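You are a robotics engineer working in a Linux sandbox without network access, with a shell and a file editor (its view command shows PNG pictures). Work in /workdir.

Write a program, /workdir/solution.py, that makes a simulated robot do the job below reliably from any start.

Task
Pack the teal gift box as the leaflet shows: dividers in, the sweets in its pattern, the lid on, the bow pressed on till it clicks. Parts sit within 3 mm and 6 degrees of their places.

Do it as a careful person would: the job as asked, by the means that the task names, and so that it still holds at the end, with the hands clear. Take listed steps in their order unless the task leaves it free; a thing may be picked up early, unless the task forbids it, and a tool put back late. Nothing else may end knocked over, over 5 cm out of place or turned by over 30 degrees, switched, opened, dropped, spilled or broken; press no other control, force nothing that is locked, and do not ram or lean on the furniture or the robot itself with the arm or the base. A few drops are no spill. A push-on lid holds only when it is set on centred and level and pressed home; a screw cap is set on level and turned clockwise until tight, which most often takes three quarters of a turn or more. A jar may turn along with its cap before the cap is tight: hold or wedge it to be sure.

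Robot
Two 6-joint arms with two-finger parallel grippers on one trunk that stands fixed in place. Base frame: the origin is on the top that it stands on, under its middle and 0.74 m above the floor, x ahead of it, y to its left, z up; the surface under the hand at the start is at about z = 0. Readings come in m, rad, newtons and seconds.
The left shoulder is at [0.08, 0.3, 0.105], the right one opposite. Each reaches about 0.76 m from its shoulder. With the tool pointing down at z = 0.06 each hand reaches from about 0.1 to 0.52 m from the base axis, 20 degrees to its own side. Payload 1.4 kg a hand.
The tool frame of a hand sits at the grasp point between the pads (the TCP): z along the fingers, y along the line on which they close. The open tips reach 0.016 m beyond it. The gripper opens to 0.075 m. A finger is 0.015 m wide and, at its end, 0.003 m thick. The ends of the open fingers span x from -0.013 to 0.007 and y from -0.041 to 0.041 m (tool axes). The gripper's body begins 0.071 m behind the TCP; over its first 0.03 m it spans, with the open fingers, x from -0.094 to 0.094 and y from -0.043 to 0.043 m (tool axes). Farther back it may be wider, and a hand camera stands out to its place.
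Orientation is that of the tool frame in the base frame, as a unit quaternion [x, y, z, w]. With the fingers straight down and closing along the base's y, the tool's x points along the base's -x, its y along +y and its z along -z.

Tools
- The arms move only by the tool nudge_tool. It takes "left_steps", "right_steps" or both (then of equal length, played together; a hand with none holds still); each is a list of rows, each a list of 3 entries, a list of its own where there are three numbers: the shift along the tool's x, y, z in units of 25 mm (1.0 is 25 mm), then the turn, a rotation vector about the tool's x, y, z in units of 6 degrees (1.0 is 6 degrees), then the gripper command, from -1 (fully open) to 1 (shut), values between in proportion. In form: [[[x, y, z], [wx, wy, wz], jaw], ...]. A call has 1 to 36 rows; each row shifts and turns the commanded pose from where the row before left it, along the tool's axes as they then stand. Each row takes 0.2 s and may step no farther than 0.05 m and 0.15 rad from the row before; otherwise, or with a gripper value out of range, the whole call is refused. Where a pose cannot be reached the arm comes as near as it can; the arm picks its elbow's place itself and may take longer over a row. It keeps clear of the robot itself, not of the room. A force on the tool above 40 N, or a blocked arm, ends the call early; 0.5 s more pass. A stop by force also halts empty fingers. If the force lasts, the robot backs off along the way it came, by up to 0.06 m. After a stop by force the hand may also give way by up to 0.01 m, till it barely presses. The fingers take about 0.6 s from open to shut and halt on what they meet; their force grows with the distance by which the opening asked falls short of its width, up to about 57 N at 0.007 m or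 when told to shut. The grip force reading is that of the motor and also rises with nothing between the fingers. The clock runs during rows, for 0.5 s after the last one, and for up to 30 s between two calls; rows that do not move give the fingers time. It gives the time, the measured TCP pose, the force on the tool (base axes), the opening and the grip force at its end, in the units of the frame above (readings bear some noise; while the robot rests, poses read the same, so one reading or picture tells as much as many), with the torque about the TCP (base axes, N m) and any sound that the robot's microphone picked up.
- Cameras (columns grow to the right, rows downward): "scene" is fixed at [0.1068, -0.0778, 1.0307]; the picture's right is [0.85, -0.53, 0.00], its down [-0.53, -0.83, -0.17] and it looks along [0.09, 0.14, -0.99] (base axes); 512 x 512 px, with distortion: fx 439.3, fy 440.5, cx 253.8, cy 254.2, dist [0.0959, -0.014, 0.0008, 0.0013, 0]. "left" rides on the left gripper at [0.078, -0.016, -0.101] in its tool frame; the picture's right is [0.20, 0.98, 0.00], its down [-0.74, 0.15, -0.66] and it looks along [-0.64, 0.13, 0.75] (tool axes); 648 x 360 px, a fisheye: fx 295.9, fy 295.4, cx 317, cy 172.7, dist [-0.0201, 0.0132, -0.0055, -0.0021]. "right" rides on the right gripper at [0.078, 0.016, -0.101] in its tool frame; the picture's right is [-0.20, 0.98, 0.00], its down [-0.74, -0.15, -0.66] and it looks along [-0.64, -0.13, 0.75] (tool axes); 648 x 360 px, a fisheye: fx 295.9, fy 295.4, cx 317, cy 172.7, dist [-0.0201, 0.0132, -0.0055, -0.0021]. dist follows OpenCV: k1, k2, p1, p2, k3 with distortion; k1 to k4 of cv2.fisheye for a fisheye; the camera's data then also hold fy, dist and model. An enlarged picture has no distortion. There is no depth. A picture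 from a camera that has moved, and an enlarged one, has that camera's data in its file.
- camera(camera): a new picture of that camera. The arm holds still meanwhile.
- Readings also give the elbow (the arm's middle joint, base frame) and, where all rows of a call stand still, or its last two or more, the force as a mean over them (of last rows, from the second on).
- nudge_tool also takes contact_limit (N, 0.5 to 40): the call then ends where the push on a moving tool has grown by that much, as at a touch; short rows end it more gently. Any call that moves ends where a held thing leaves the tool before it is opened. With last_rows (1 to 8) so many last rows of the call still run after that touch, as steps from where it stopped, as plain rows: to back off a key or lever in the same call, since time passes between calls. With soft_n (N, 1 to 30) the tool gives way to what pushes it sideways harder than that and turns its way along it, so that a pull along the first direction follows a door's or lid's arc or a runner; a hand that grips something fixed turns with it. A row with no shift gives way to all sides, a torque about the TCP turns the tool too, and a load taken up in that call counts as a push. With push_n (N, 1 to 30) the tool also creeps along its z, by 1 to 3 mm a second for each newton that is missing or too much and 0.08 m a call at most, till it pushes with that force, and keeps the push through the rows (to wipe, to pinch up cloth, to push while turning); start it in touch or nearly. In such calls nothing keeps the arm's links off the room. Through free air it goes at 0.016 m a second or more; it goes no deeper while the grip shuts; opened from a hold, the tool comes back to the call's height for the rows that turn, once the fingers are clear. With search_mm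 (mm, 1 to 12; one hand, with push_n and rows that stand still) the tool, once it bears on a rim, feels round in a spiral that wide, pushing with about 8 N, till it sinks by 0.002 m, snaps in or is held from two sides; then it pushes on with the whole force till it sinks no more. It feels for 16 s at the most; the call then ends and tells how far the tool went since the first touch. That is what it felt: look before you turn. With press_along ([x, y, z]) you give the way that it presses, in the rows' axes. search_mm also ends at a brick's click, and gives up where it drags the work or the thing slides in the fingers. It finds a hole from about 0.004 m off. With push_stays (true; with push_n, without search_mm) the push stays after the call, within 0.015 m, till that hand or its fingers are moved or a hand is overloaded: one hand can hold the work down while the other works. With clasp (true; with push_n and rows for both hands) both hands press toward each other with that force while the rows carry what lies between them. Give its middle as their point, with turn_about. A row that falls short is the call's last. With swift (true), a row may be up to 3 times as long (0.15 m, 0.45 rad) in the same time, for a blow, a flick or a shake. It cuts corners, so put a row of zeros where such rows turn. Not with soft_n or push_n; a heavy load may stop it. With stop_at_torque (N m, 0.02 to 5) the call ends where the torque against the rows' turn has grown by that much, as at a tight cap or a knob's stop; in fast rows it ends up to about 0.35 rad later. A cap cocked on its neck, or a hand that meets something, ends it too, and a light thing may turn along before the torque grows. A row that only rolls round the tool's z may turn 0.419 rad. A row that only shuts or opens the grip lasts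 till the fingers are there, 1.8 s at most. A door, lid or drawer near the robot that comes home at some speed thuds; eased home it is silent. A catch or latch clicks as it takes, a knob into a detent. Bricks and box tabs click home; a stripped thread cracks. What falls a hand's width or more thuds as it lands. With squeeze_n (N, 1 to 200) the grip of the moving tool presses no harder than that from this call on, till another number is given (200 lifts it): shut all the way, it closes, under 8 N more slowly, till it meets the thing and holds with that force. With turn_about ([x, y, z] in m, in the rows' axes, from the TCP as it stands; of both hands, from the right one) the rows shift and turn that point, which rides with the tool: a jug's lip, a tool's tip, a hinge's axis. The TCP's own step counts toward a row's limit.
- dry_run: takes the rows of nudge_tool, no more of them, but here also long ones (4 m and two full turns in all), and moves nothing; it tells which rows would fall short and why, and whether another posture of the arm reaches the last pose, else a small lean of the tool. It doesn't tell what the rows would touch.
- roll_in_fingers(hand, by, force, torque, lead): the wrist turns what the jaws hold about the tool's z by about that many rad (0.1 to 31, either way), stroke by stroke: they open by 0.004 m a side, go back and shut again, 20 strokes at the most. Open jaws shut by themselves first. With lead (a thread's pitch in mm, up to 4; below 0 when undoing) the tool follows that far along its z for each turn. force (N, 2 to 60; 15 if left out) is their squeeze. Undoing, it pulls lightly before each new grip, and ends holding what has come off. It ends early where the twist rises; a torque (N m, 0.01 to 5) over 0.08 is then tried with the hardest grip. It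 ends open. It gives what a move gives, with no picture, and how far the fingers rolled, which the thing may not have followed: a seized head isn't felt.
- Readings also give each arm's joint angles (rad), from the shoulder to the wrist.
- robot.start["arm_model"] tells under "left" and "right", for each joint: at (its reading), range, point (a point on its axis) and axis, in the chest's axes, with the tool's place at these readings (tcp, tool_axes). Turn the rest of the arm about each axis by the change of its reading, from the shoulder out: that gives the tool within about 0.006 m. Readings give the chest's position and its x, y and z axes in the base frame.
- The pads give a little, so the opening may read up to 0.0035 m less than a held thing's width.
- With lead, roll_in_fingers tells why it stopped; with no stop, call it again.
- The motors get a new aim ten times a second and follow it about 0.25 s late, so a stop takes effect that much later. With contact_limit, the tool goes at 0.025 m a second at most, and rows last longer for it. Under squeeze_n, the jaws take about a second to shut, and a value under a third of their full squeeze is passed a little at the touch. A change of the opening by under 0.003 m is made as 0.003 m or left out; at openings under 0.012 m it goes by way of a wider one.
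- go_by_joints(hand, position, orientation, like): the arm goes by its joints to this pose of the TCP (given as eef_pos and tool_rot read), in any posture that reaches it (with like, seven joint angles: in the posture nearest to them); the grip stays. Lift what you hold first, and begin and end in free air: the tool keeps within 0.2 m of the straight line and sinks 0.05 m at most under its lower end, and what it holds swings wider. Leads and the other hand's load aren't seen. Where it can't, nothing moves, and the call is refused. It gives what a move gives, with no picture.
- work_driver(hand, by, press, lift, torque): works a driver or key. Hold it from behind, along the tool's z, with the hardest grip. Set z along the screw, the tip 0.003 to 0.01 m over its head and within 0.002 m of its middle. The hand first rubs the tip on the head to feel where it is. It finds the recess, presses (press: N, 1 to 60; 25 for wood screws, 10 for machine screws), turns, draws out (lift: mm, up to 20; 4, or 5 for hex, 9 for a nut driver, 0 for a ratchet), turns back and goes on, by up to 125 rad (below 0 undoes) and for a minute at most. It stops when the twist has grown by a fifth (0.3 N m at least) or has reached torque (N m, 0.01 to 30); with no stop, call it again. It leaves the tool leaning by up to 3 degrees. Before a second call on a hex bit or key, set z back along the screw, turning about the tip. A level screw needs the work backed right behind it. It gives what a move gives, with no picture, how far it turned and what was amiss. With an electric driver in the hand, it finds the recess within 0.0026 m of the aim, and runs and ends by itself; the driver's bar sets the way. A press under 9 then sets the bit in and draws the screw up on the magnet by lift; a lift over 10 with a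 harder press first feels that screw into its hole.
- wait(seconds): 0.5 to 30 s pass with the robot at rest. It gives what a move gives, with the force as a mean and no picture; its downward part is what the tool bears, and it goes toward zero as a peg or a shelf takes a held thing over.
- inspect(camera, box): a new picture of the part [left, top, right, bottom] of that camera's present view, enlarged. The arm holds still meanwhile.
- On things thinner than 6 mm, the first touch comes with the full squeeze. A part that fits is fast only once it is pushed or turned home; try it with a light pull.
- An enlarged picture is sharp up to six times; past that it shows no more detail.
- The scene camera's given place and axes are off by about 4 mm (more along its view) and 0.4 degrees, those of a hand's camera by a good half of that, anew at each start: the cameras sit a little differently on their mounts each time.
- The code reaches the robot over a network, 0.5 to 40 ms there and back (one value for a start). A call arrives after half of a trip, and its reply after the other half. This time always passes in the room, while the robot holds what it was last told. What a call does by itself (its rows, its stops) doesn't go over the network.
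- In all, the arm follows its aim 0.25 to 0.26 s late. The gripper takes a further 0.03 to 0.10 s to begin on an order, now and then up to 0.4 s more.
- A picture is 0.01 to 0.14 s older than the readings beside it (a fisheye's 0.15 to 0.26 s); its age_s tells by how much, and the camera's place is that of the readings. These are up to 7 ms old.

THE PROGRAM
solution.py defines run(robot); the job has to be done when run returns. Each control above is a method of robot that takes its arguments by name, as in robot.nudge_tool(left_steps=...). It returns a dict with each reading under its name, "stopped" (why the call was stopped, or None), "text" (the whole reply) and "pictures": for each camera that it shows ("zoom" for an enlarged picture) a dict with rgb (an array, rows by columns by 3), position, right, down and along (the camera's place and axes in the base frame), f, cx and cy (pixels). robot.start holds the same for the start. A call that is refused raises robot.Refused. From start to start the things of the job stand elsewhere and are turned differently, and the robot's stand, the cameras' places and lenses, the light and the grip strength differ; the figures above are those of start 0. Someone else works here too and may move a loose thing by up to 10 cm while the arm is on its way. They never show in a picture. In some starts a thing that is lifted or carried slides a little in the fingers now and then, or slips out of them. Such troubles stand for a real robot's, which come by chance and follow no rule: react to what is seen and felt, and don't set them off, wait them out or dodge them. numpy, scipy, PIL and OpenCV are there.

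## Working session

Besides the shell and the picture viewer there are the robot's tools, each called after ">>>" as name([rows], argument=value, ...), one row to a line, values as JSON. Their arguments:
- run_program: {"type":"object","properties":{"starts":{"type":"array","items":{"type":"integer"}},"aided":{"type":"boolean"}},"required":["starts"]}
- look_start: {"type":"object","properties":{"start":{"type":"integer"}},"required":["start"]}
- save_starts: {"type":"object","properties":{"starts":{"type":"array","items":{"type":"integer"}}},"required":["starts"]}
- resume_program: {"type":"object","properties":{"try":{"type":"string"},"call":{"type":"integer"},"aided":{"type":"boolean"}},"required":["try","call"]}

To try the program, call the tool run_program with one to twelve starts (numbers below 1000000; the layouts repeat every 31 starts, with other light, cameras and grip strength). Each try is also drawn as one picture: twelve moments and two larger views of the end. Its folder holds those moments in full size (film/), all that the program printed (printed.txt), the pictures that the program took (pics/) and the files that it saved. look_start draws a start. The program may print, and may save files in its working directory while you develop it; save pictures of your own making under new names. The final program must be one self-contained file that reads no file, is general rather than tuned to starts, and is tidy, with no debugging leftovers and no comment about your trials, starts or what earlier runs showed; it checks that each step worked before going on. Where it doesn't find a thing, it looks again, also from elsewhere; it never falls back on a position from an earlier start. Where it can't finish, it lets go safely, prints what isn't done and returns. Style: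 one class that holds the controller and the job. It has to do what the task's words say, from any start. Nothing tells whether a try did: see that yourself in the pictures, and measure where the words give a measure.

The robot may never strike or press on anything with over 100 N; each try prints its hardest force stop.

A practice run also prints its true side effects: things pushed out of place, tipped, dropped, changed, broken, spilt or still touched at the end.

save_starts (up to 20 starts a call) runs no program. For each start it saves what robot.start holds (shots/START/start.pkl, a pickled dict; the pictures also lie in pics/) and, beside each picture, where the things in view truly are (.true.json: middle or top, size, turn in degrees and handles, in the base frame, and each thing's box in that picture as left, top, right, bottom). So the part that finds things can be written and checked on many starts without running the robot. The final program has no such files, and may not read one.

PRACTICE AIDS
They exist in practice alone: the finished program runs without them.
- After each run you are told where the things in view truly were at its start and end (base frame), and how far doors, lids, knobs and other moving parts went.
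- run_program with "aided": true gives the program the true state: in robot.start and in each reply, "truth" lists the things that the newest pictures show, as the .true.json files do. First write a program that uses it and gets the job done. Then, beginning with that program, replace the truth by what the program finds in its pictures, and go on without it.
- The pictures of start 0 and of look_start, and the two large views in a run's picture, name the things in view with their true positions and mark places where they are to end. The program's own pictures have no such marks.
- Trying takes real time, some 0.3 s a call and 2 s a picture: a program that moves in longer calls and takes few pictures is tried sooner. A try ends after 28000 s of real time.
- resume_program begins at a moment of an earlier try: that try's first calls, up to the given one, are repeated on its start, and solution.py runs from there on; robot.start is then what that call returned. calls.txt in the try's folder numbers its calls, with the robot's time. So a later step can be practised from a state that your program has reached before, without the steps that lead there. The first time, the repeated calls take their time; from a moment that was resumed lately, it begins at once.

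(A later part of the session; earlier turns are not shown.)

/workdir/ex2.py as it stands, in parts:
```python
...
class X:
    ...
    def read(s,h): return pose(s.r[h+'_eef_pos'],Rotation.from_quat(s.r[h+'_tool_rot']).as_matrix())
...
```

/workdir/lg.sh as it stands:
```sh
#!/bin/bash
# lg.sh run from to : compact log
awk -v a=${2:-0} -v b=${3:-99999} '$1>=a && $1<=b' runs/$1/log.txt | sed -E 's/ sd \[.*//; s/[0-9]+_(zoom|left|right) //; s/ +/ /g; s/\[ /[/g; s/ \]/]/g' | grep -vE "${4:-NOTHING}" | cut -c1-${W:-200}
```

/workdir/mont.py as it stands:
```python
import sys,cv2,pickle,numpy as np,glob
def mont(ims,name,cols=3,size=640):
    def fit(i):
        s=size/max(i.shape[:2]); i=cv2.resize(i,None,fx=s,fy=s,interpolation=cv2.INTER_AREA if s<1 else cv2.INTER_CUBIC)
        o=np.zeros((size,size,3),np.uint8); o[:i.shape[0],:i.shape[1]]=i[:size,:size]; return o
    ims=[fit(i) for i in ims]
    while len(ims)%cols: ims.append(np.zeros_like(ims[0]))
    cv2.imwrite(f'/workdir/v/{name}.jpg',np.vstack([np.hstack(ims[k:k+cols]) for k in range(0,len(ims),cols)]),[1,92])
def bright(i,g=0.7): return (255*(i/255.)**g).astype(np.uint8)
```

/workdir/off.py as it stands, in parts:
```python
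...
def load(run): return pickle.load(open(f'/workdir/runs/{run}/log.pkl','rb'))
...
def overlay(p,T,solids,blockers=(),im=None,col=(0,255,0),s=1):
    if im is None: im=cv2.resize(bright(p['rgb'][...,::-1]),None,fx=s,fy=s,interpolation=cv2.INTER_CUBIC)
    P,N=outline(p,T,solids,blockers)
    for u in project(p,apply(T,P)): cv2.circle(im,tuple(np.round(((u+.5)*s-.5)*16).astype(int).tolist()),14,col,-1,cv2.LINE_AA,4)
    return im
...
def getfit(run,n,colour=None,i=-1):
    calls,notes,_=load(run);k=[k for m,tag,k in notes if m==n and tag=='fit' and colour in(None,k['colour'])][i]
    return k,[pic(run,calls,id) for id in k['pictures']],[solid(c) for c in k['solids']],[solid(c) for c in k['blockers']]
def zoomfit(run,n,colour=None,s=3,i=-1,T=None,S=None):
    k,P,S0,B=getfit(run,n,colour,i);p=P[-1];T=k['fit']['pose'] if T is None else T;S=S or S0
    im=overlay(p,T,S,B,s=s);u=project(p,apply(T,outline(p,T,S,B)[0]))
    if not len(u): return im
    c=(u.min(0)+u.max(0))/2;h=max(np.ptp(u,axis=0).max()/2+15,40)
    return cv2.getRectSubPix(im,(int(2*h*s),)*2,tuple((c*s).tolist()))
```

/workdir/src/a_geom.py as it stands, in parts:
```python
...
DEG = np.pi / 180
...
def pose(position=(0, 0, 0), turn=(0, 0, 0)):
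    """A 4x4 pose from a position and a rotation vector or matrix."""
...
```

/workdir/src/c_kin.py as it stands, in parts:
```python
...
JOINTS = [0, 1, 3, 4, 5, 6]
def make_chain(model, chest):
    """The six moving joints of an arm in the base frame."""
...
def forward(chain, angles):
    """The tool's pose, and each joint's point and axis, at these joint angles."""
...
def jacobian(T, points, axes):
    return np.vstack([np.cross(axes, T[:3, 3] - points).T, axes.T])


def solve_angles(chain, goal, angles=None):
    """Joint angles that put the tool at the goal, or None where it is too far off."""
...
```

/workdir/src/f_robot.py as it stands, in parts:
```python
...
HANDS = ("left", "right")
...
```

```bash
cd /workdir; cat > sm.sh <<'E'
#!/bin/bash
# one line per plan
W=170 ./lg.sh $1 ${2:-0} ${3:-99999} ' search| fit | settle| flavour ok=True| creep' | sed -E 's/ part=.*//; s/ t[0-9]+ / /; s/kind=//; s/hand=//; s/ grasp=.*source=(\[[^]]*\]).*/ \1/; s/ F=\[.*//; s/held held=(\[[^]]*\]).*/H\1/; s/down miss=/D/; s/grip opening=/G/; s/ F=([0-9.]+) held=.*//; s/check miss=/C/; s/ opening=/ o/; s/failed fetched=/FAIL /; s/cost=//; s/ est .* true / T/; s/ tilt=([0-9]+\.?[0-9]?)[0-9]*/ \1/; s/pressed miss=/P/; s/clicked=//; s/displaced slot=/~/; s/ share=/ /' | awk '/ plan /{$2="";printf "\n%s",$0;next}{$1="";printf "|%s",$0}' | sed 's/| /|/g; s/  / /g' | cut -c1-${WW:-230}; echo
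E
WW=300 ./sm.sh 023_start64
```

```text
|calibrated sighted=6 shift=[0. -0. 0.2 -0.3 -0. 0.]
45 long left 0.302 [319.9 319.5 8.]|D[-0.4 -0. 0.4]|G2.0|H[-35.1 -0. 22.6]|D[-0.2 0.3 -1.]|C[0.5 0.2 1.4] 0.2 T[0.1 -23.5 14.]
73 long left 0.297 [355.1 321.5 8.]|D[1.8 0.4 1.9]|G2.0|H[-34.5 -0. 21.1]|D[0.3 0.1 -0.6]|C[0.5 0.4 0.4] 0.4 T[-0.1 23.5 14.]
99 short left 0.196 [424.9 325. 8.]|D[-0.3 -0. -0.2]|G2.0|H[-9. -0.1 23.1]|D[-0.4 -0.1 -1.2]|C[-0.9 0.8 1.3] 0.0 T[0. 0. 14.]
125 short left 0.179 [390. 323.5 8.]|D[0.5 0.2 0.5]|G2.0|H[-9.2 -0.1 23.]|D[-0.1 -0.4 -2.3]|C[0.9 1.1 1.6] 0.0 T[-47.1 -0.2 14.]
158 short left 0.212 [459.9 326.5 8.]|D[0.5 0.3 0.6]|G2.0|H[-9.3 -0.1 22.2]|D[0.1 1.7 -12.]|~part 0.765|H[-10.8 -0.1 21.7]|D[-0. -0.6 -11.6]|~part 0.826|H[-12.4 -0.1 20.9]|D[-0.1 -1.7 -15.7]|surprise value=67.764|H[-12.5 -0. 21.1]|D[-0.7 3. -15.8]|FAIL ('left', 0)
250 short left 0.415 [456.7 328. 8.]|D[-0.4 0. -0.2]|G2.0|~part 0.877|H[44.1 0.1 17.4]|D[-1.2 1.4 -18.8]|H[44. 0.2 17.6]|D[0.3 -0.2 -18.9]|H[44. 0.2 17.7]|D[1.4 -7. -8.1]|~part 0.766|H[44.7 0.1 13.2]|D[-0.5 1.4 -20.]|FAIL ('left', 0)
353 short left 0.71 [455.7 328.2 8.]|D[1.1 0. 4.]|G2.0|H[-7.5 0.1 19.6]|D[0.6 -0.5 -1.4]|C[0. 0.3 1.6] 0.0 T[47.5 0.5 14.]
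390 chocolate right 0.152 [329.6 -289. 4.]|D[-0.6 0.8 -0.5]|G26.5|H[0.4 -0.2 29.9]|D[-0.4 -1.4 -0.6]|C[0.7 2. -0.1] 0.0 T[-70.1 49.4 20.]
419 chocolate right 0.508 [319.8 -229.8 4.]|D[-1.3 -0.4 -0.9]|G27.2|H[5.6 -0.2 30.]|D[-0.3 -1.2 0.2]|C[-0.3 1.9 0.2] 0.0 T[69.8 48.6 20.]
452 chocolate right 0.005 [309.5 -170.5 4.]|D[-0.7 -0.5 -0.8]|G26.5|H[0.8 -0.2 30.1]|D[-0.3 -0.9 -0.3]|C[0.9 0.5 -0.1] 0.0 T[-70.3 -46.4 20.]
483 chocolate right 0.163 [339.5 -348. 4.]|D[-0.9 0. 1.]|G28.9|H[0.3 0.7 28.7]|D[0.5 -0.7 -1.3]|C[-0.3 0.9 -0.] 0.0 T[69.9 -46.3 20.]
512 coconut right 0.27 [389.5 -279. 4.]|D[-0.8 -0.5 -1.]|G26.9|H[3.5 -0.2 30.5]|D[-0.8 0.3 0.1]|C[1. -0.6 -0.1] 0.0 T[-22.6 45.8 20.]
556 coconut right 0.017 [368.5 -161. 4.]|D[-0.2 1. 0.8]|G29.2|~part 0.672|H[-0.8 -1. 27.5]|D[-0.2 -0.2 -1.2]|C[-1.1 0.4 0.] 0.0 T[-72.3 -0.5 20.]
584 coconut right 0.314 [378.9 -219.3 4.]|D[0.5 0.9 0.]|G26.5|H[1.8 -0.2 29.8]|D[-0.8 0. -0.3]|C[0.2 0.7 0.3] 0.0 T[69.9 -0.9 20.]
620 coconut right 0.154 [399. -338.5 4.]|D[-0.2 0.8 -0.4]|G26.5|H[0.4 -0.2 29.7]|D[-0.2 -0.5 0.1]|C[0.3 0.7 -0.1] 0.0 T[21.4 -46.6 20.]
649 pink right 0.512 [458.3 -329.2 4.]|D[-1.1 -0.4 -1.3]|G26.2|H[6.4 -0.2 29.7]|D[0.6 -0.9 -0.2]|C[0.1 0.8 0.3] 0.0 T[156.6 -273.2 19.]
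682 pink right 0.192 [428.5 -151. 4.]|D[2.7 -0.7 1.7]|G31.6|FAIL None
703 pink right 0.171 [437.5 -210.5 4.]|D[-0.7 -0.3 -0.3]|G26.2|H[0.4 -0.1 28.7]|D[0.3 0. 0.2]|C[0.4 -0.2 -0.1] 0.0 T[-23.8 -0.7 20.]
739 pink right 2.287 [427. -152.5 4.]|D[-0.5 -0.2 -1.4]|G26.5|~part 0.426|~part 0.534|H[-2. -1.3 41.6]|D[-0.1 0.1 2.7]|C[-4.5 -3.8 0.] 0.0 T[17.3 -5. 20.]|C[-6.3 -3.4 0.] 0.0 T[17.3 -5. 20.]
777 pink left 0.008 [232.1 82.6 5.1]|FAIL None
799 pink right 2.285 [233.5 82. 4.]|FAIL None
818 pink left 6.036 [234. 82.5 4.]|FAIL None
838 pink right 8.292 [234.5 82.5 4.]|D[-0.3 -1.8 -3.8]|G26.9|~part 0.656|H[1.6 -0.6 37.3]|D[-0.4 -1.6 1.6]|C[0.8 0.1 -0.1] 0.0 T[23.5 -0.3 20.]
882 pink right 0.08 [447.5 -269.5 4.]|D[1. 0. -0.1]|G26.9|H[-1.3 -0.2 29.1]|D[-0.1 0.4 0.]|C[-0.8 0. 0.] 0.0 T[-23.8 -0.7 20.]
911 lid left 1.006 [428. 23. 0.]|D[-0.4 -0.6 -0.9]|G17.0|H[14.5 0.1 55.1]|D[-0.1 0.8 -1.]|P[-0.2 0.7 -0.1] F=10.2 False|C[-0.1 -0.5 0.6] 0.3
954 bow left 0.65 [173. 238.4 0.]|D[0.3 -0.1 -2.9]|G43.5|H[-2.3 0.1 22.8]|D[-0.6 0.5 -2.]|P[-5.4 0.9 -0.3] F=11.5 False|P[-10.6 2. 1.2] F=16.7 False|SOUND snap|P[-16. 2.7 3.1] F=23.0 True|C[0.2 -0.4 0.1] 0.7
```

View /workdir/runs/023_start64/film.png

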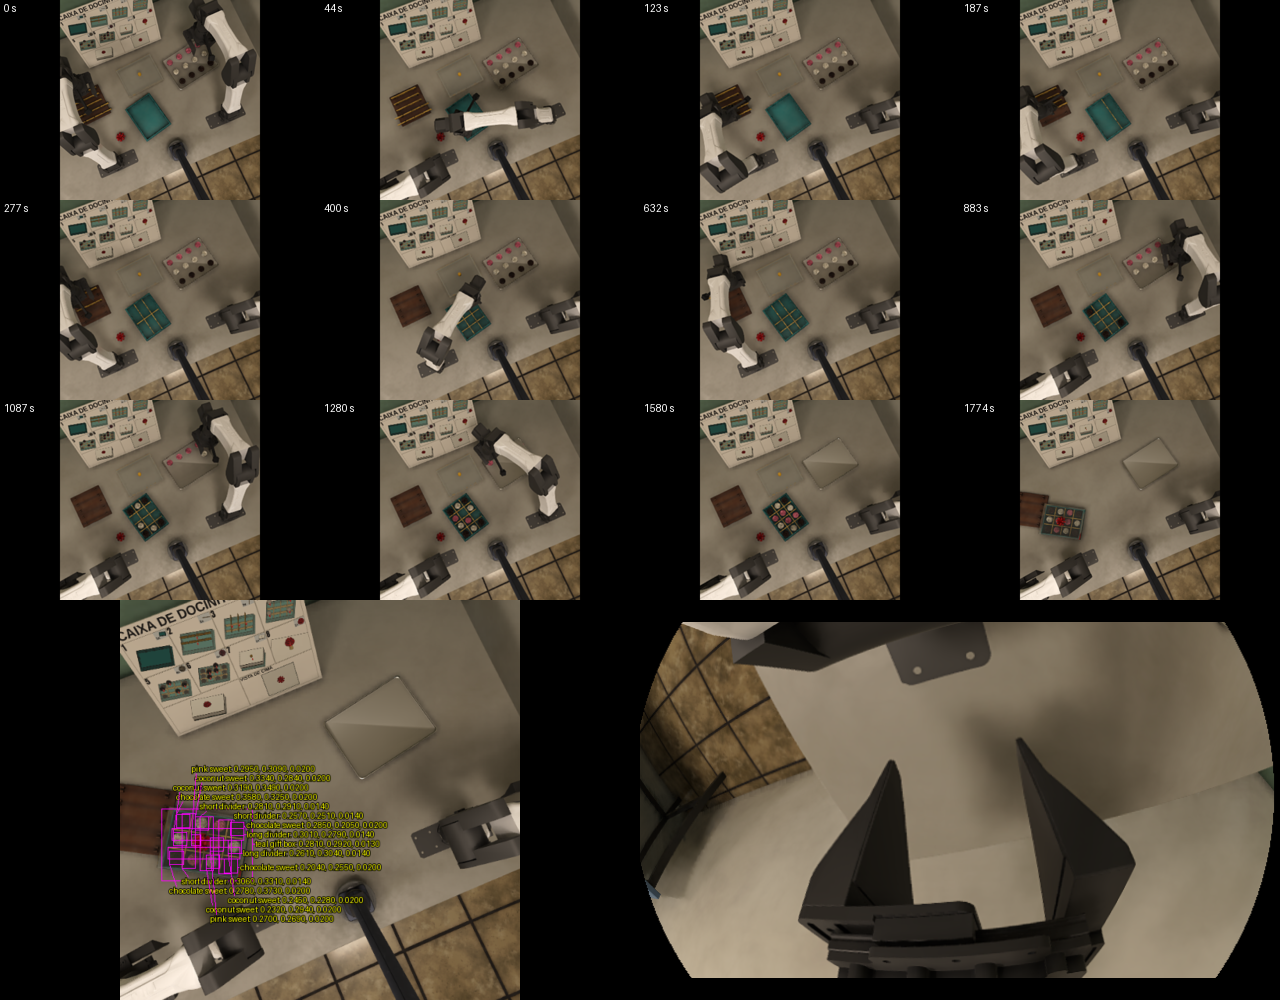

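```bash
cd /workdir; cat > tr.py <<'E'
exec(open('off.py').read())
np.set_printoptions(precision=1,suppress=True,linewidth=200)
run,a,b,hand=sys.argv[1],int(sys.argv[2]),int(sys.argv[3]),sys.argv[4]
calls=load(run)[0]
for n in range(a,min(b+1,len(calls))):
    name,k,r=calls[n]
    if name=='nudge_tool':
        R=Rotation.from_quat(r[hand+'_tool_rot']).as_matrix()
        print(n,len(k.get(hand+'_steps',[])),k.get('push_n',''),np.array(r[hand+'_eef_pos'])*1e3,'z',R[:,2].round(2).tolist(),'yaw %.0f'%np.degrees(np.arctan2(-R[1,0],-R[0,0])),'F',r[hand+'_force'],'o %.1f'%(r[hand+'_opening']*1e3),r['stopped'] or '',r.get('heard',''),[l[:110] for l in r['text'].split('\n') if 'reach' in l or 'would' in l] or '')
    elif 'truth' in r and len(sys.argv)>5:
        print(n,'  truth',[((np.array(t['centre'])*1e3).round().tolist(),round(t['yaw'])) for t in r['truth'] if sys.argv[5] in t['name']])
E
python tr.py 023_start64 985 1013 left box | cut -c1-170
```

```text
985 36  [191.3 339.4  70.9] z [-0.2, 0.02, -0.98] yaw -2 F [3.0, -0.9, 1.0] o 75.1   
986 36  [-132.3  488.8  125.1] z [-0.2, 0.01, -0.98] yaw 135 F [3.3, -2.0, -2.1] o 75.1   
987 4  [-142.9  481.   128.3] z [-0.2, 0.01, -0.98] yaw 137 F [3.0, -1.7, -2.0] o 75.1   
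988   truth [([248.0, 303.0, 13.0], -120)]
989   truth [([248.0, 303.0, 13.0], -120)]
990   truth [([248.0, 303.0, 13.0], -120)]
991   truth [([248.0, 303.0, 13.0], -120)]
992   truth [([248.0, 303.0, 13.0], -120)]
993   truth [([248.0, 303.0, 13.0], -120)]
994   truth [([248.0, 303.0, 13.0], -120)]
995   truth [([248.0, 303.0, 13.0], -120)]
996 36  [218.5 311.8  74.4] z [-0.19, 0.01, -0.98] yaw 54 F [-6.5, 1.5, -0.5] o 74.8   
997 10  [221.  310.3  74.2] z [-0.18, 0.01, -0.98] yaw 55 F [-0.6, 0.4, 2.6] o 74.8   
998   truth [([281.0, 292.0, 13.0], -122)]
999 36  [-68.1 506.1  94.6] z [0.02, 0.01, -1.0] yaw 125 F [4.7, -3.9, -2.3] o 75.1   
1000 7  [-117.9  485.2   93.5] z [0.01, 0.01, -1.0] yaw 137 F [3.2, -1.4, -1.1] o 75.1   
1001   truth [([281.0, 292.0, 13.0], -122)]
1002   truth [([281.0, 292.0, 13.0], -122)]
1003   truth [([281.0, 292.0, 13.0], -122)]
1004   truth [([281.0, 292.0, 13.0], -122)]
1005   truth [([281.0, 292.0, 13.0], -122)]
1006   truth [([281.0, 292.0, 13.0], -122)]
1007   truth [([281.0, 292.0, 13.0], -122)]
1008   truth [([281.0, 292.0, 13.0], -122)]
1009 36  [236.1 330.4 109.1] z [0.05, -0.0, -1.0] yaw -13 F [-3.0, 0.3, -1.8] o 75.1   
1010 18  [285.7 293.  116.2] z [0.06, -0.0, -1.0] yaw -50 F [0.6, -0.3, -0.3] o 75.1   
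1011   truth [([281.0, 292.0, 13.0], -122)]
1012   truth [([281.0, 292.0, 13.0], -122)]
1013 35  [ 47.4 435.7 109.5] z [-0.01, 0.04, -1.0] yaw 96 F [1.6, 1.0, 1.3] o 75.1   
```

```bash
cd /workdir; python tr.py 023_start64 970 984 left box | cut -c1-170; W=130 ./lg.sh 023_start64 972 1013 search | head -20
```

```text
970 12  [211.7  77.1 103.5] z [0.33, 0.06, -0.94] yaw -164 F [0.7, 1.2, 0.3] o 43.5   
971   truth [([219.0, 82.0, 13.0], -167)]
972   truth [([219.0, 82.0, 13.0], -167)]
973 12  [211.5  77.2 103.1] z [0.33, 0.05, -0.94] yaw -165 F [-1.1, -2.0, 1.0] o 43.5   
974   truth [([219.0, 82.0, 13.0], -167)]
975   truth [([219.0, 82.0, 13.0], -167)]
976 11  [210.1  76.   70.9] z [0.34, 0.05, -0.94] yaw -164 F [0.2, 1.1, 1.4] o 43.5   
977 3  [210.8  76.3  70.6] z [0.34, 0.05, -0.94] yaw -164 F [-0.3, -0.7, 3.6] o 43.5   
978 10 12 [215.5  76.   69. ] z [0.38, 0.05, -0.92] yaw -164 F [-3.2, -0.6, 11.5] o 43.5   
979 10 17 [220.7  74.9  67.6] z [0.43, 0.04, -0.9] yaw -164 F [-4.1, 1.6, 16.7] o 43.5   
980 10 23 [226.   74.3  65.8] z [0.48, 0.05, -0.88] yaw -164 F [-5.5, 0.2, 23.0] o 43.5  snap 
981 2  [226.7  70.1  63. ] z [0.48, 0.04, -0.88] yaw -164 F [-3.9, -1.2, 19.2] o 60.5   
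982 8  [224.1  71.2  64.4] z [0.41, 0.03, -0.91] yaw -164 F [1.1, 0.8, 3.2] o 60.2   
983 13  [225.   68.6  62.8] z [0.42, 0.03, -0.91] yaw -165 F [-4.8, -3.1, 22.6] o 74.8   
984   truth [([238.0, 86.0, 13.0], -166)]
972 t1692 fit red share 0.61 n 102 d [0. 0. -0.1] [0. -0. 0.]
972 t1692 settle miss=[-1.3 -0.5 -0.9 -0.1 0.1 -0.4] error=1.585
974 t1696 fit trim share 0.48 n 362 d [0.1 0.3 -0.1] [-0.1 -0.1 0.1]
975 t1696 fit red share 0.60 n 101 d [-0. 0. -0.] [-0.1 0.1 -0.]
975 t1696 settle miss=[-1.2 -0.1 -0.5 -0. -0.2 0.3] error=1.279
975 t1696 held held=[-2.3 0.1 22.8] [0.2 160.8 -0.8] opening=43.5
976 t1699 creep miss=[0.1 0.8 -2.8]
977 t1700 down miss=[-0.6 0.5 -2.] F=[-0.3, -0.7, 3.6]
978 t1703 pressed miss=[-5.4 0.9 -0.3] F=11.5 clicked=False
979 t1705 pressed miss=[-10.6 2. 1.2] F=16.7 clicked=False
980 SOUND snap
980 t1708 pressed miss=[-16. 2.7 3.1] F=23.0 clicked=True
984 t1714 fit trim share 0.29 n 216 d [-0.4 -0.4 -2.6] [-0.2 0.3 0.2]
995 t1732 fit veiled teal share 0.66 n 208 d [-3. 2.5 0.9] [0.1 -0.2 -0.8]
998 t1743 fit trim share 0.03 n 18 d [-0.3 -0.2 0.3] [0.1 0.3 0.5]
1008 t1753 fit veiled teal share 0.68 n 211 d [-2.6 2.5 0.2] [0. -0. 1.1]
1011 t1766 fit trim share 0.50 n 463 d [2.1 -0.9 1.3] [0.4 -0.7 0.2]
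1012 t1766 fit red share 0.75 n 138 d [17.8 -6.5 5.2] [-1.8 -9.4 -0.4]
1012 t1766 check miss=[0.2 -0.4 0.1] tilt=0.71
```

```bash
cd /workdir; cat > t31.py <<'E'
exec(open('off.py').read())
np.set_printoptions(precision=1,suppress=True,linewidth=200)
for run in sorted(glob.glob('runs/02[013]_start*')):
    run=run[5:];calls,notes,_=load(run);r0=calls[0][2]
    chest=pose(r0["chest position"], np.array(r0["chest axes"]).T);X=[];Y=[]
    for hand in HANDS:
        ch=make_chain(r0['arm_model'][hand],chest);prev=r0
        for n,(name,k,r) in enumerate(calls):
            if name!='nudge_tool': continue
            rows=k.get(hand+'_steps')
            if rows and len(rows)<15 and 'push_n' not in k and not r['stopped'] and 'reach' not in r['text'] and abs(r[hand+'_force'][2]-prev[hand+'_force'][2])>8:
                def st(x):
                    T=pose(x[hand+'_eef_pos'],Rotation.from_quat(x[hand+'_tool_rot']).as_matrix());q=solve_angles(ch,T,np.array(x[hand+'_joint angles'])[JOINTS])
                    return T,q,jacobian(*forward(ch,q)).T@np.r_[x[hand+'_force'],x[hand+'_wrist_torque']]
                T0,q0,t0=st(prev);T1,q1,t1=st(r)
                if abs(prev[hand+'_force'][2])<4:
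                    C=T0
                    for s,w,_ in rows: C=C@pose(np.array(s)*.025,np.array(w)*6*DEG)
                    qc=solve_angles(ch,C,q1)
                    if qc is not None: X.append(q1-qc);Y.append(t1-t0)
            prev=r
    if len(X):
        X=np.array(X);Y=np.array(Y);print(run,len(X),'K',(X*Y).sum(0)/(X*X).sum(0),'rms dq',np.sqrt((X*X).mean(0))*1e3)
E
python t31.py
```

```text
020_start31 1 K [18.3 75.7 88.4 11.6  9.5 -1.9] rms dq [ 1.9 35.8 25.5 47.  36.1  4.2]
020_start38 2 K [-14.8  64.9  53.8  19.6 -48.3   2.6] rms dq [ 1.3 36.4 20.1 40.1  2.   3. ]
020_start41 1 K [ 179.5  118.6   93.7   -5.1 -409.4  -34.7] rms dq [ 1.8 27.  43.5 69.8  0.6  1.3]
020_start46 1 K [ -12.4  112.1  110.3   -4.1  -72.4 1698.1] rms dq [ 2.1 32.7 37.  57.   1.   0.1]
020_start55 1 K [-33.3  90.5  97.5  -1.1 352.1  -3.9] rms dq [ 3.5 33.9 38.4 60.8  0.2  2. ]
023_start64 9 K [ 61.3  95.   86.1  -0.9  10.3 -12.5] rms dq [ 9.4 34.5 33.9 53.7 32.8  4.1]
023_start66 1 K [-213.1  128.2   71.2   -0.2 -151.4   58.9] rms dq [ 1.  13.  36.2 32.2  0.8  1.4]
023_start76 4 K [31.1 93.6 75.5  8.3 17.   9.3] rms dq [ 2.1 40.7 41.5 66.1  4.8  2.3]
```

```bash
cd /workdir; for s in 62 63; do echo == $s; WW=330 ./sm.sh 023_start$s | grep -v "^[0-9]* \(long\|short\)[^|]*|D[^|]*|G[^|]*|H[^|]*|D[^|]*|C[^|]*$"; done
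```

```text
== 62
|calibrated sighted=6 shift=[0. 0. 0. -0.1 -0.1 0.]
45 long left 1.769 [168.4 345.7 8.]|FAIL None
52 long left 2.12 [168.3 345.6 8.]|FAIL None
59 long left 5.733 [168.7 345.5 8.]|FAIL None
89 long left 9.74 [168.4 345.8 8.]|FAIL None|FAIL None|FAIL None|FAIL None

== 63
|calibrated sighted=6 shift=[-0. 0.1 0.2 0.4 0.2 0.]
186 chocolate right 0.069 [218.9 -386.2 4.]|D[-0.7 0.1 -0.7]|G26.2|H[0.7 -0.1 29.2]|D[0.5 0.2 -1.8]|C[-0.1 -0.6 0.1] 0.0 T[-71.5 47.1 20.]
215 chocolate right 0.428 [210.7 -326.9 4.]|D[0.6 -0.2 -0.4]|G26.7|H[0.6 -0.3 30.8]|D[-0.3 0.7 -0.4]|stopped why=None text=['right hand out of reach, approached as far as the arm can: row 3 (row 3: the arm would meet the other arm; short by 0.003 m and 0.0 rad)'|C[-1.6 -0.5 0.] 0.0 T[67.9 46.9 20.]
239 chocolate right 0.087 [202. -267.5 4.]|stopped why=None text=['right hand out of reach, approached as far as the arm can: row 1 (row 1: the arm would meet the other arm; short by 0.008 m and 0.0 rad)'|FAIL None|stopped why=None text=['right hand out of reach, approached as far as the arm can: row 1 (row 1: the arm would meet
248 chocolate right 2.216 [201.5 -266.5 4.]|stopped why=None text=['right hand out of reach, approached as far as the arm can: row 1 (row 1: the arm would meet the other arm; short by 0.007 m and 0.0 rad)'|FAIL None|stopped why=None text=['right hand out of reach, approached as far as the arm can: row 1 (row 1: the arm would mee
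257 chocolate right 4.391 [201.5 -267. 4.]|stopped why=None text=['right hand out of reach, approached as far as the arm can: row 1 (row 1: the arm would meet the other arm; short by 0.005 m and 0.0 rad)'|FAIL None|stopped why=None text=['right hand out of reach, approached as far as the arm can: row 2 (row 2: the arm would meet
266 chocolate right 6.426 [201.5 -267. 4.]|stopped why=None text=['right hand out of reach, approached as far as the arm can: row 2 (row 2: the arm would meet the other arm; short by 0.011 m and 0.0 rad)'|FAIL None
276 chocolate right 8.452 [201. -267.5 4.]|D[-0.6 -0.9 0.3]|G31.1|FAIL None
294 chocolate right 10.458 [201.5 -266.5 4.]|D[0.7 0.3 0.5]|G31.5|FAIL None
313 chocolate right 12.691 [201. -266.5 4.]|D[-0.1 0.1 -0.8]|G31.4|FAIL None
332 chocolate right 14.715 [201. -267.5 4.]|D[-0.2 0. -0.2]|G31.2|FAIL None
353 chocolate right 16.669 [201.8 -267.2 4.]|D[-0.2 0.9 -0.6]|G32.0|FAIL None
371 chocolate right 18.733 [201. -268.5 4.]|D[-0.6 0.2 -0.5]|G32.0|FAIL None
```

```bash
cd /workdir; W=130 ./lg.sh 023_start62 45 60 search; W=130 ./lg.sh 023_start64 163 200 'search' | tail -22; python - <<'E'
exec(open('off.py').read())
ims=[zoomfit('023_start62',n,'gold',1) for n in (47,51)]
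calls,notes,_=load('023_start64')
ns=[n for n,t,k in notes if t=='fit' and k['colour']=='gold' and 163<n<200]
for n in ns[-5:][::2]+[ns[2]]:
    k,P,S,B=getfit('023_start64',n,'gold');im=overlay(P[0],k['fit']['pose'],S,B);k,P,S,B=getfit('023_start64',n,'teal');im=overlay(P[1],k['fit']['pose'],S,B,im,(0,0,255));cv2.putText(im,str(n),(5,20),0,.7,(255,255,255),2);ims.append(im)
mont(ims,'a',3,600)
E
```

```text
45 t102 fit teal share 1.00 n 287 d [1.2 -3.7 0.1] [0.2 -0.2 -0.1]
45 t102 calibrated sighted=6 shift=[0. 0. 0. -0.1 -0.1 0.]
45 t102 plan kind=long hand=left cost=1.769 grasp=[72. 0. 22.8] [0. 180. 0.] source=[168.4 345.7 8.] [0. 0. 111.] index=0
45 t102 failed fetched=None
52 t102 plan kind=long hand=left cost=2.12 grasp=[72. 0. 22.8] [0. 180. 0.] source=[168.3 345.6 8.] [0. 0. -68.9] index=0
52 t102 failed fetched=None
59 t102 plan kind=long hand=left cost=5.733 grasp=[72. 0. 22.8] [0. 180. 0.] source=[168.7 345.5 8.] [0. 0. 110.6] index=0
59 t102 failed fetched=None
177 t381 settle miss=[0.7 0.8 0.9 -0. -0.1 0.1] error=1.432
180 t384 fit teal share 0.98 n 234 d [-0.4 -0.5 -0.4] [-0. -0. -0.1]
180 t384 fit gold share 0.96 n 68 d [0. -0. -0.] [-0. -0.1 -0.]
180 t384 settle miss=[0.4 -1.2 0.6 -0.1 -0.1 -0.1] error=1.507
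183 t387 fit teal share 0.99 n 229 d [0.7 0.4 0.] [-0. -0. 0.1]
183 t387 fit gold share 0.96 n 66 d [-0. -0. -0.] [-0. -0. -0.]
183 t387 settle miss=[0.6 0.5 -0.7 0. 0. 0.1] error=1.075
183 t387 held held=[-9.3 -0.1 22.2] [-0. -180. -0.3] opening=2.0
184 t390 creep miss=[-0.3 1.4 -15.4]
185 t391 down miss=[0.1 1.7 -12.] F=[0.0, -1.6, 10.6]
189 t397 fit teal share 0.98 n 267 d [-0.7 -0.5 0.1] [0. 0. -0.1]
189 t397 displaced slot=part share=0.765
189 t397 fit gold share 1.00 n 66 d [1.6 -0. 0.7] [-0.1 -5.8 0.]
192 t400 fit teal share 1.00 n 226 d [-0.1 1.2 0.] [0. 0.1 0.]
192 t400 fit gold share 0.97 n 67 d [-0. 0. -0.2] [-0. -0.1 -0.]
192 t400 settle miss=[-1.5 1.6 -0.4 0.1 0.2 -0.1] error=2.534
195 t404 fit teal share 1.00 n 233 d [0.3 -0.1 0.1] [0. 0.1 -0.]
195 t404 fit gold share 0.99 n 68 d [-0. 0. -0.1] [0. 0. 0.]
195 t404 settle miss=[0.2 0.6 0.5 -0.1 0.1 -0.1] error=0.969
195 t404 held held=[-10.8 -0.1 21.7] [0.1 174.3 0.5] opening=2.0
196 t406 creep miss=[-0.1 -0.7 -13.7]
197 t407 down miss=[-0. -0.6 -11.6] F=[-0.8, 1.9, 8.1]Traceback (most recent call last):
  File "<stdin>", line 2, in <module>
  File "<string>", line 44, in zoomfit
  File "<string>", line 41, in getfit
IndexError: list index out of range
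```

```bash
cd /workdir; python - <<'E'
exec(open('off.py').read())
ims=[]
for n in (183,189,157,151):
    try:
        k,P,S,B=getfit('023_start64',n,'gold');im=overlay(P[0],k['fit']['pose'],S,B);k,P,S,B=getfit('023_start64',n,'teal');im=overlay(P[1],k['fit']['pose'],S,B,im,(0,0,255));cv2.putText(im,str(n),(5,20),0,.7,(255,255,255),2);ims.append(im)
    except IndexError: pass
mont(ims[:3],'a',3,648)
E
python tr.py 023_start64 183 190 left 'short' | cut -c1-200; W=130 ./lg.sh 023_start64 158 177 'search|teal'
```

```text
183   truth [([168.0, 61.0, 14.0], 102), ([214.0, 71.0, 14.0], 102), ([260.0, 80.0, 40.0], 102)]
184 10  [256.5  83.9  42.8] z [0.03, -0.03, -1.0] yaw -77 F [0.1, -0.3, 9.0] o 2.0   
185 3  [256.1  83.5  39.9] z [0.04, -0.04, -1.0] yaw -77 F [0.0, -1.6, 10.6] o 2.0   
186 8  [255.4  84.8  54.1] z [0.02, -0.02, -1.0] yaw -77 F [0.3, 0.0, -0.6] o 2.0   
187 13  [252.4 101.8  66.5] z [0.03, -0.02, -1.0] yaw -77 F [-0.7, 1.8, -1.2] o 2.0   
188   truth [([168.0, 61.0, 14.0], 102), ([214.0, 71.0, 14.0], 102), ([257.0, 96.0, 52.0], 102)]
189   truth [([168.0, 61.0, 14.0], 102), ([214.0, 71.0, 14.0], 102), ([257.0, 96.0, 52.0], 102)]
190 13  [257.5  80.4  55.6] z [0.01, 0.08, -1.0] yaw -77 F [-2.9, 2.8, -0.4] o 2.0   
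158 t336 fit gold share 0.89 n 114 d [-0.6 -1.3 -0.8] [-0. 0.1 -0.1]
158 t336 check miss=[0.9 1.1 1.6] tilt=0.07 est [-48.1 0.9 6.6] true [-47.1 -0.2 14.]
158 t336 plan kind=short hand=left cost=0.212 grasp=[-9. 0. 22.8] [0. 180. 0.] source=[459.9 326.5 8.] [0. 0. 93.1] index=0
161 t346 fit gold share 0.92 n 164 d [4.2 7.3 -0.2] [0. -0. -0.3]
164 t355 fit gold share 0.99 n 140 d [-0. 0.6 0.4] [-0. -0.1 0.3]
164 t355 settle miss=[0.6 1.6 0.6 -0. -0.3 0.4] error=2.407
166 t358 fit gold share 0.93 n 133 d [-0.2 -0.2 0.1] [-0.1 -0. -0.1]
166 t358 settle miss=[-0.9 0.4 1.4 -0. -0.1 0.1] error=1.438
167 t360 creep miss=[-1.3 -0.5 -3.3]
168 t361 down miss=[0.5 0.3 0.6] part=[452.7 329.8 8.] [-0. -0. 93.] F=[1.9, 0.1, 0.6]
169 t362 grip opening=2.0 F=58.2 held=[-0. 0. -0.7] [0. 0. 0.]
174 t377 fit gold share 1.00 n 68 d [0.3 -0.1 -0.1] [-0.2 0.1 0.]
177 t381 fit gold share 0.94 n 64 d [-0. -0. -0.1] [-0.1 -0. -0.]
177 t381 settle miss=[0.7 0.8 0.9 -0. -0.1 0.1] error=1.432
```

View /workdir/v/a.jpg

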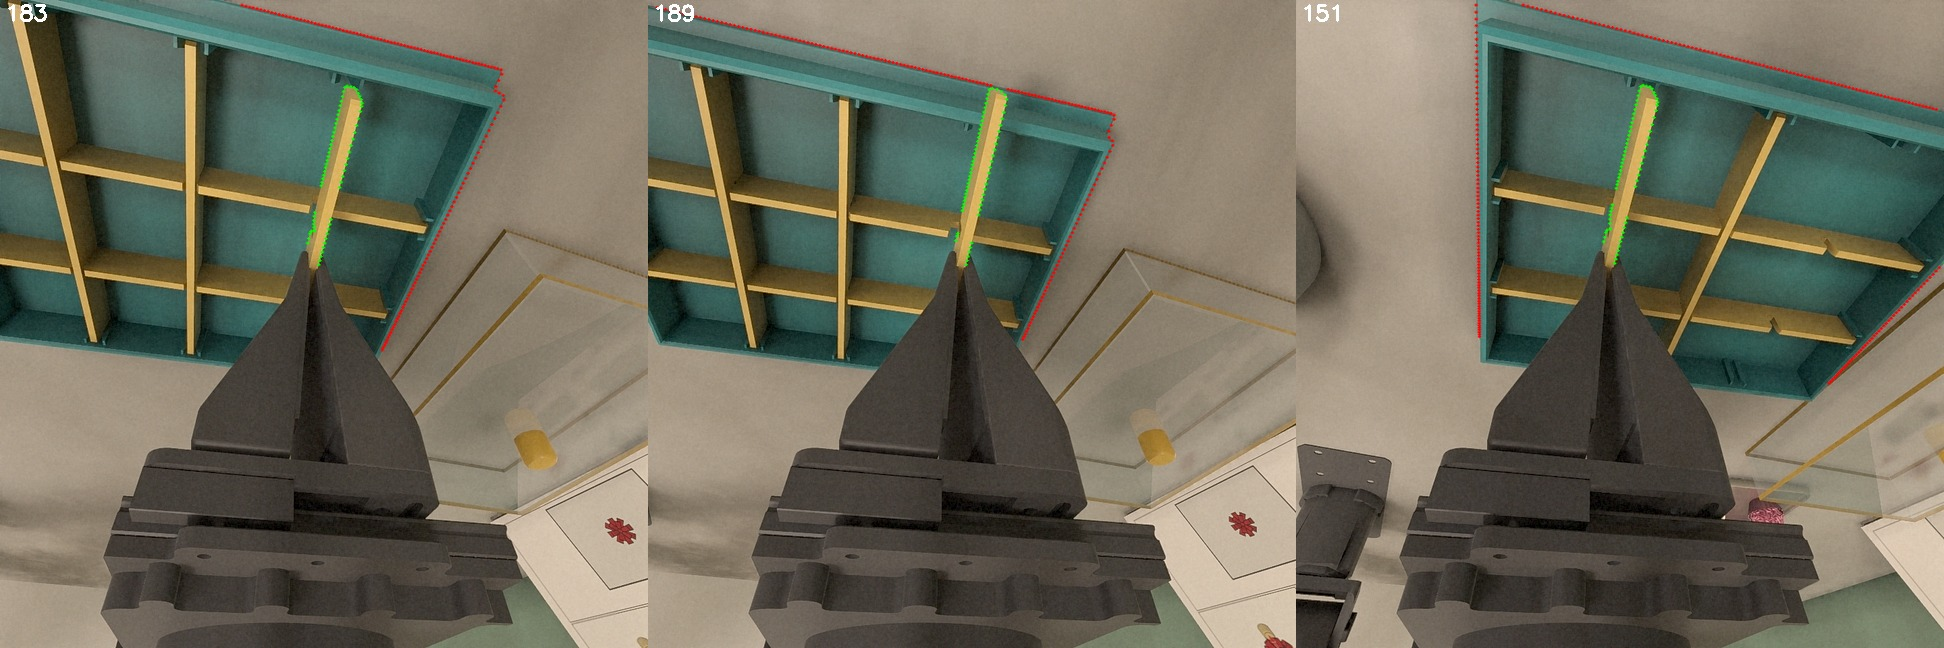

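```bash
cd /workdir; for s in 63 66 72 74 76 80; do WW=400 ./sm.sh 023_start$s | grep "^[0-9]* \(long\|short\)" | sed -E 's/\|D[^|]*\|G[^|]*//; s/ left [0-9.]+ \[[^]]*\]//; s/\|H\[([-0-9.]+)[^|]*/ H\1/g' | cut -c1-150 | tr '\n' ';' ; echo; done
```

```text
45 long H-35.7|D[-0.2 0.3 0.1]|C[-0.2 -0.3 0.2] 0.1 T[1.1 -24. 14.];74 long H-35.4|D[-0.7 1.4 -0.6]|C[-0.9 0.1 0.5] 0.1 T[-0.6 23. 14.];103 short H-8.6|D[-0.3 0.9 -0.2]|C[-0.5 -0.1 0.5] 0.1 T[0.1 -1. 14.];127 short H-9.1|D[-0.7 1.2 -1.1]|C[-0.5 -0.1 1.4] 0.1 T[-47.1 -0.3 14.];162 short H-9.5|D[-0.1 0.7 -0.9]|C[-0.2 -0.1 0.5] 0.1 T[47.2 -0.7 14.];
68 long H35.4|D[-0.1 0.7 -0.3]|C[1. -0.2 0.6] 0.1 T[0.8 -22.6 14.];92 long H-34.|D[-0.2 0.3 -0.4]|C[0.6 0. 0.9] 0.4 T[-0.1 23.3 14.];116 short|FAIL None;127 short H-8.8|D[-0.1 0. -1.5]|C[0.3 0.5 2.4] 0.2 T[1.4 0. 14.];151 short H-9.2|D[-0.7 0. -1.2]|C[0.6 0.5 2.] 0.1 T[-47.4 0.5 14.];171 short H-8.5|D[-0.1 0.9 -1.6]|C[-0.1 0.9 2.7] 0.2 T[46.7 0.2 14.];
89 long H-34.8|D[-0.3 0.7 -0.4]|C[-0.6 -0.2 0.5] 0.2 T[0.2 -23. 14.];111 long H-35.1|D[-0.4 0.9 -0.9]|C[-0.8 -0. 0.4] 0.2 T[-0.3 24. 14.];139 short H-8.6|D[-0.7 0.5 -0.6]|C[-0.8 0.3 0.8] 0.2 T[-1. -0.1 14.];169 short H-9.4|D[-0. 0.3 -1.1]|C[-0.1 -0.3 1.5] 0.1 T[-48. -1.5 14.];192 short H-8.6|D[-0.7 0.4 -0.9]|C[-0.4 -0.2 1.3] 0.0 T[47.1 -0.5 14.];
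68 long H34.8|D[0.7 1. -0.9]|C[1. -0.8 0.8] 0.2 T[-0.1 -23.4 14.];98 long H-34.6|D[-0.1 0.3 -0.3]|C[0.3 0.2 0.6] 0.3 T[0.1 23.4 14.];122 short H-9.1|D[0.6 0. -1.3]|C[-0.2 0.4 2.] 0.2 T[-0. 0. 14.];145 short H-8.5|D[0.6 0.3 -1.5]|C[-0.3 1. 2.3] 0.0 T[-47.5 -0.6 14.];165 short H-7.9|D[0.2 0.5 -1.7]|C[-0. 0.7 2.] 0.1 T[46.9 -0.2 14.];
43 long H-33.6|D[-0.4 0. -1.4]|C[-0. -0.5 1.2] 0.2 T[0.8 -24. 14.];70 long H-34.2|D[-0.6 -0.1 -1.]|C[-0.4 0.3 0.8] 0.3 T[0.2 24. 14.];100 short H-8.8|D[-2. 0.3 -11.4]|~part 0.775 H-10.5|D[-0.2 -0.4 -11.1]|~part 0.767 H-12.2|D[0.8 -0.3 -1.9]|C[-3. 1.1 3.1] 0.2 T[0. 0. 14.];149 short H-8.2|D[0.2 0.4 -1.5]|C[-0.7 0.2 1.8] 0.2 T[-47. 0.4 14.];173 short H-7.8|D[-0.7 0. -0.8]|C[1.7 1.1 2.1] 0.2 T[46. 0.6 14.];
63 long|stopped why=stopped in row 4 (right hand): the arm was blocked; the commanded pose is now the measured one text=['the right forearm leant on s;90 long H35.8|D[-0.5 -0.2 -1.5]|C[0.2 1. 2.] 0.5 T[-0.8 23.3 14.];114 short H-7.8|D[-0.8 0.1 -1.6]|C[1. -0.3 2.7] 0.1 T[0. -0. 14.];141 short H37.9|D[-0.2 -0.6 -1.2]|C[0.6 -0.7 1.6] 0.3 T[-47.5 -0.4 14.];165 short H-7.9|D[-0.2 0.3 -1.6]|C[1. 0.6 2.8] 0.0 T[47.5 0.4 14.];
```

```bash
cd /workdir; cat > odd.sh <<'E'
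#!/bin/bash
# only the plans that did not go straight through
for s in "${@:2}"; do echo == $s; WW=2000 ./sm.sh $1_start$s | sed -E "s/stopped why=None text=\['[a-z]+ hand out of reach, approached as far as the arm can: row [0-9]+ \(row [0-9]+: ([^;]*);[^|]*/REACH \1/g; s/ text=\[[^|]*//g" | grep -vE "^[0-9]+ [a-z]+[^|]*\|D[^|]*\|G[^|]*\|H[^|]*\|D[^|]*\|((P|SOUND)[^|]*\|)*C[^|]*$|^\|calibrated sighted=6[^|]*$|^$" | cut -c1-${WW:-260}; done
E
chmod +x odd.sh; ./odd.sh 023 66 72 74 76 80
```

```text
== 66
116 short left 0.145 [145.6 519.8 8.]|FAIL None
215 chocolate left 0.507 [202.5 -177. 4.]|D[0.1 -0.7 2.]|G31.2|FAIL None
292 chocolate right 1.555 [202.1 -175.8 4.]|D[0.7 -0.5 0.2]|G26.3|stopped why=stopped in row 6 (right hand): the held thing left the tool; the commanded pose is now the measured one|FAIL None
313 chocolate left 3.534 [200.5 -175. 4.]|D[1.9 -2.3 4.]|G32.2|FAIL None
425 coconut left 0.405 [260.5 -114.1 4.]|D[1.3 -1.6 3.9]|G31.7|FAIL None
444 coconut right 0.717 [264. -174.5 4.]|D[0.4 0.1 0.1]|G24.6|~part 0.653|flavour ok=False rgb=[57. 45.4 31.5 108.]|H[-2. 0.1 31.7]|D[-0.9 -1.9 -0.7]|C[-2.9 3.7 0.3] 0.0 T[67.1 3.3 20.]|C[-9.6 6.8 -0.2] 0.0 T[67.1 3.3 20.]
493 coconut left 0.018 [299.8 176.9 4.6]|D[-1.1 0.9 -3.9]|G24.1|stopped why=stopped in row 5 (left hand): the held thing left the tool; the commanded pose is now the measured one|FAIL None
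517 coconut left 3.721 [576.8 245.6 4.]|FAIL None
686 pink right 0.716 [324. -172. 4.]|D[0.4 -0.2 0.5]|G25.3|H[-1.9 0.4 31.1]|D[-1.2 -1.8 -2.4]|C[-0.2 5.1 0.3] 0.0 T[-24. -0. 20.]|C[-0.9 4.2 0.4] 0.0 T[-24. -0. 20.]
792 bow left 0.455 [522.1 368.4 0.]|D[-1.5 -0. -3.7]|G43.4|FAIL ('left', 0)
== 72
|calibrated sighted=2 shift=[-63.5 -6.9 -0. 0.1 -0.2 0.3]|calibrated sighted=6 shift=[-0.2 -0.1 0.8 0.1 0.2 0.]
297 chocolate left 0.266 [161.5 -116.5 4.]|D[0.1 -1.1 3.1]|G31.6|FAIL None
395 coconut left 0.171 [230.7 -67.4 4.]|D[0.4 -2.6 4.5]|G31.2|FAIL None
416 coconut left 0.772 [573.1 271.5 4.]|FAIL None
428 coconut left 0.33 [218.9 -125.6 4.]|D[-0.3 -0.8 2.7]|G31.2|FAIL None
480 coconut right 1.717 [221.5 -129. 4.]|D[-0.7 -0.5 -0.6]|G25.7|H[8.2 -0.1 28.7]|D[0.2 -1.5 -0.3]|C[3. -0.1 0.2] 0.0 T[24.5 -46.8 20.]|C[1.6 0.7 0.9] 0.0 T[24.5 -46.8 20.]
517 pink left 0.19 [300.8 -18.8 4.]|D[-0. -0.8 3.3]|G32.0|FAIL None
565 pink right 1.507 [299.3 -18.3 4.]|D[-0.4 -0.3 -0.1]|G26.5|H[5.3 -0. 29.3]|D[-1.1 -1.5 0.4]|C[2.3 -1.5 0.2] 0.0 T[-21. -1.1 20.]|C[3. -0.2 1.] 0.0 T[-21. -1.1 20.]
621 pink right 0.505 [268.5 -196.5 4.]|D[-0.4 -0.1 -0.1]|G26.5|~part 0.377|H[5.2 -0.1 29.5]|D[0.1 -0.1 -0.2]|C[0.4 -0.8 0.2] 0.0 T[24. 0.3 20.]
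652 pink left 0.513 [279.6 -137.2 4.]|D[-0.9 1.2 0.]|G31.6|FAIL None
== 74
217 chocolate left 0.269 [279.5 -76.5 4.]|D[0.2 -0.7 1.7]|G32.0|FAIL None
238 chocolate left 0.512 [267.5 -135. 4.]|D[0.8 -1.3 4.8]|G31.4|FAIL None
258 chocolate left 2.294 [280.5 -76. 4.]|D[-1. 0. 0.6]|G31.0|FAIL None
278 chocolate left 2.523 [267.5 -135. 4.]|D[-0.1 0.9 1.4]|G31.1|FAIL None
302 chocolate left 4.296 [280.5 -75.5 4.]|D[0.4 -1.1 2.]|G31.3|FAIL None
322 chocolate left 4.538 [268.5 -137. 4.]|D[-0.3 -0.8 2.9]|G31.2|FAIL None
368 chocolate left 1.202 [303.3 40.8 4.]|D[0.8 0.5 0.8]|G31.4|FAIL None
390 chocolate left 3.186 [303. 41. 4.]|D[-0.4 0.6 -0.9]|G31.1|FAIL None
410 chocolate left 5.214 [303.5 40. 4.]|D[-0.3 1.4 0.2]|G31.1|FAIL None
432 chocolate left 7.266 [304. 40. 4.]|D[0.4 0.4 -1.2]|G29.9|FAIL None
== 76
|stopped why=stopped in row 10 (right hand): the arm was blocked; the commanded pose is now the measured one|calibrated sighted=6 shift=[0.1 -0. -0.2 0.1 0. -0.]
100 short left 0.068 [188. 502.5 8.]|D[0. 0.2 0.3]|G1.9|H[-8.8 -0. 22.4]|D[-2. 0.3 -11.4]|~part 0.775|H[-10.5 -0. 22.1]|D[-0.2 -0.4 -11.1]|~part 0.767|H[-12.2 0.1 21.3]|D[0.8 -0.3 -1.9]|C[-3. 1.1 3.1] 0.2 T[0. 0. 14.]
200 chocolate left 0.018 [180. 31. 4.]|D[0. 1. 0.5]|G31.0|FAIL None
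217 chocolate left 0.015 [174.5 -29. 4.]|D[-0.2 -0.1 0.6]|G31.7|FAIL None
235 chocolate left 2.026 [174.8 -28.8 4.]|D[0.7 -0.3 1.3]|G31.7|FAIL None
253 chocolate left 2.023 [178. 34. 4.]|D[0.2 1.1 -0.6]|G29.4|H[2.4 1. 28.]|D[-1.4 0. -0.7]|C[1.9 1.7 -0.] 0.0 T[-68.7 47.6 20.]|C[1.4 1.6 -0.6] 0.0 T[-68.7 47.6 20.]
281 chocolate left 0.009 [186. 90.5 4.]|D[0.3 0.7 -0.4]|G29.1|H[5.6 1. 28.3]|D[-0.9 -0.2 -2.]|C[-2.5 0.4 0.] 0.0 T[68.4 46.4 20.]|C[-2.9 0.6 -0.4] 0.0 T[68.4 46.4 20.]
311 chocolate left 0.009 [321.7 202.5 4.6]|FAIL None
327 chocolate left 4.036 [319. 202.5 4.]|FAIL None
344 chocolate right 5.834 [174.5 -29. 4.]|D[-1.1 1.3 -0.5]|G26.6|H[3.4 0.2 29.3]|D[2. -0.3 -26.4]|H[3.1 0.3 29.4]|D[0.4 -0.6 -26.2]|H[3.2 0.3 29.3]|D[0.5 -1.4 -25.9]|H[3.2 0.3 29.3]|D[0.7 -1.4 -26.3]|FAIL ('left', 0)
462 chocolate right 6.854 [173.5 -29. 4.]|D[-0.2 0. -0.8]|G26.2|H[6.6 -0.1 29.7]|D[-3.3 -5.3 -26.]|H[6.3 -0.1 29.4]|D[-2.8 -7.2 -22.]|~part 0.311|~part 0.203|H[4.1 -0.3 28.6]|D[-3.3 -4.6 -23.7]|FAIL ('right', 0)
590 chocolate left 8.606 [329. 216.5 4.]|D[-3.1 0.8 -0.7]|G34.9|FAIL None
608 chocolate left 10.579 [319.5 217.5 4.]|FAIL None
621 chocolate left 12.579 [319.5 217.5 4.]|FAIL None
== 80
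|stopped why=stopped in row 27 (right hand): the arm was blocked; the commanded pose is now the measured one|stopped why=stopped in row 10 (right hand): the arm was blocked; the commanded pose is now the measured one|stopped why=stopped in row 4 (right hand): 
63 long left 0.059 [101.8 547.1 8.]|stopped why=stopped in row 4 (right hand): the arm was blocked; the commanded pose is now the measured one|stopped why=stopped in row 3 (right hand): the arm was blocked; the commanded pose is now the measured one|D[0.3 -0.5
196 chocolate left 1.376 [232.5 457. 4.]|FAIL None
207 chocolate left 1.427 [280.5 49. 4.]|D[1.1 -1.3 0.7]|G30.9|FAIL None
229 chocolate left 3.394 [278.5 50.5 4.]|D[0.9 -1.2 2.2]|G32.0|FAIL None
248 chocolate left 1.592 [299.5 -8. 4.]|D[0.2 0. 1.1]|G31.6|FAIL None
269 chocolate left 3.648 [299.5 -6.5 4.]|D[0.3 -1.5 2.7]|G32.0|FAIL None
289 chocolate left 5.504 [278.5 50.5 4.]|D[0. -0. -0.3]|G30.9|FAIL None
311 chocolate left 5.675 [298.3 -3.8 4.]|D[0.7 -0.2 1.9]|G30.9|FAIL None
332 chocolate left 7.497 [275.5 51.5 4.]|D[0.3 0.1 0.5]|G31.3|FAIL None
351 chocolate left 7.775 [297.8 -3.3 4.]|D[-0.5 0.3 -0.2]|G32.0|FAIL None
371 chocolate left 9.508 [276.5 51.5 4.]|D[-0.3 0.4 -0.5]|G29.6|FAIL None
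```

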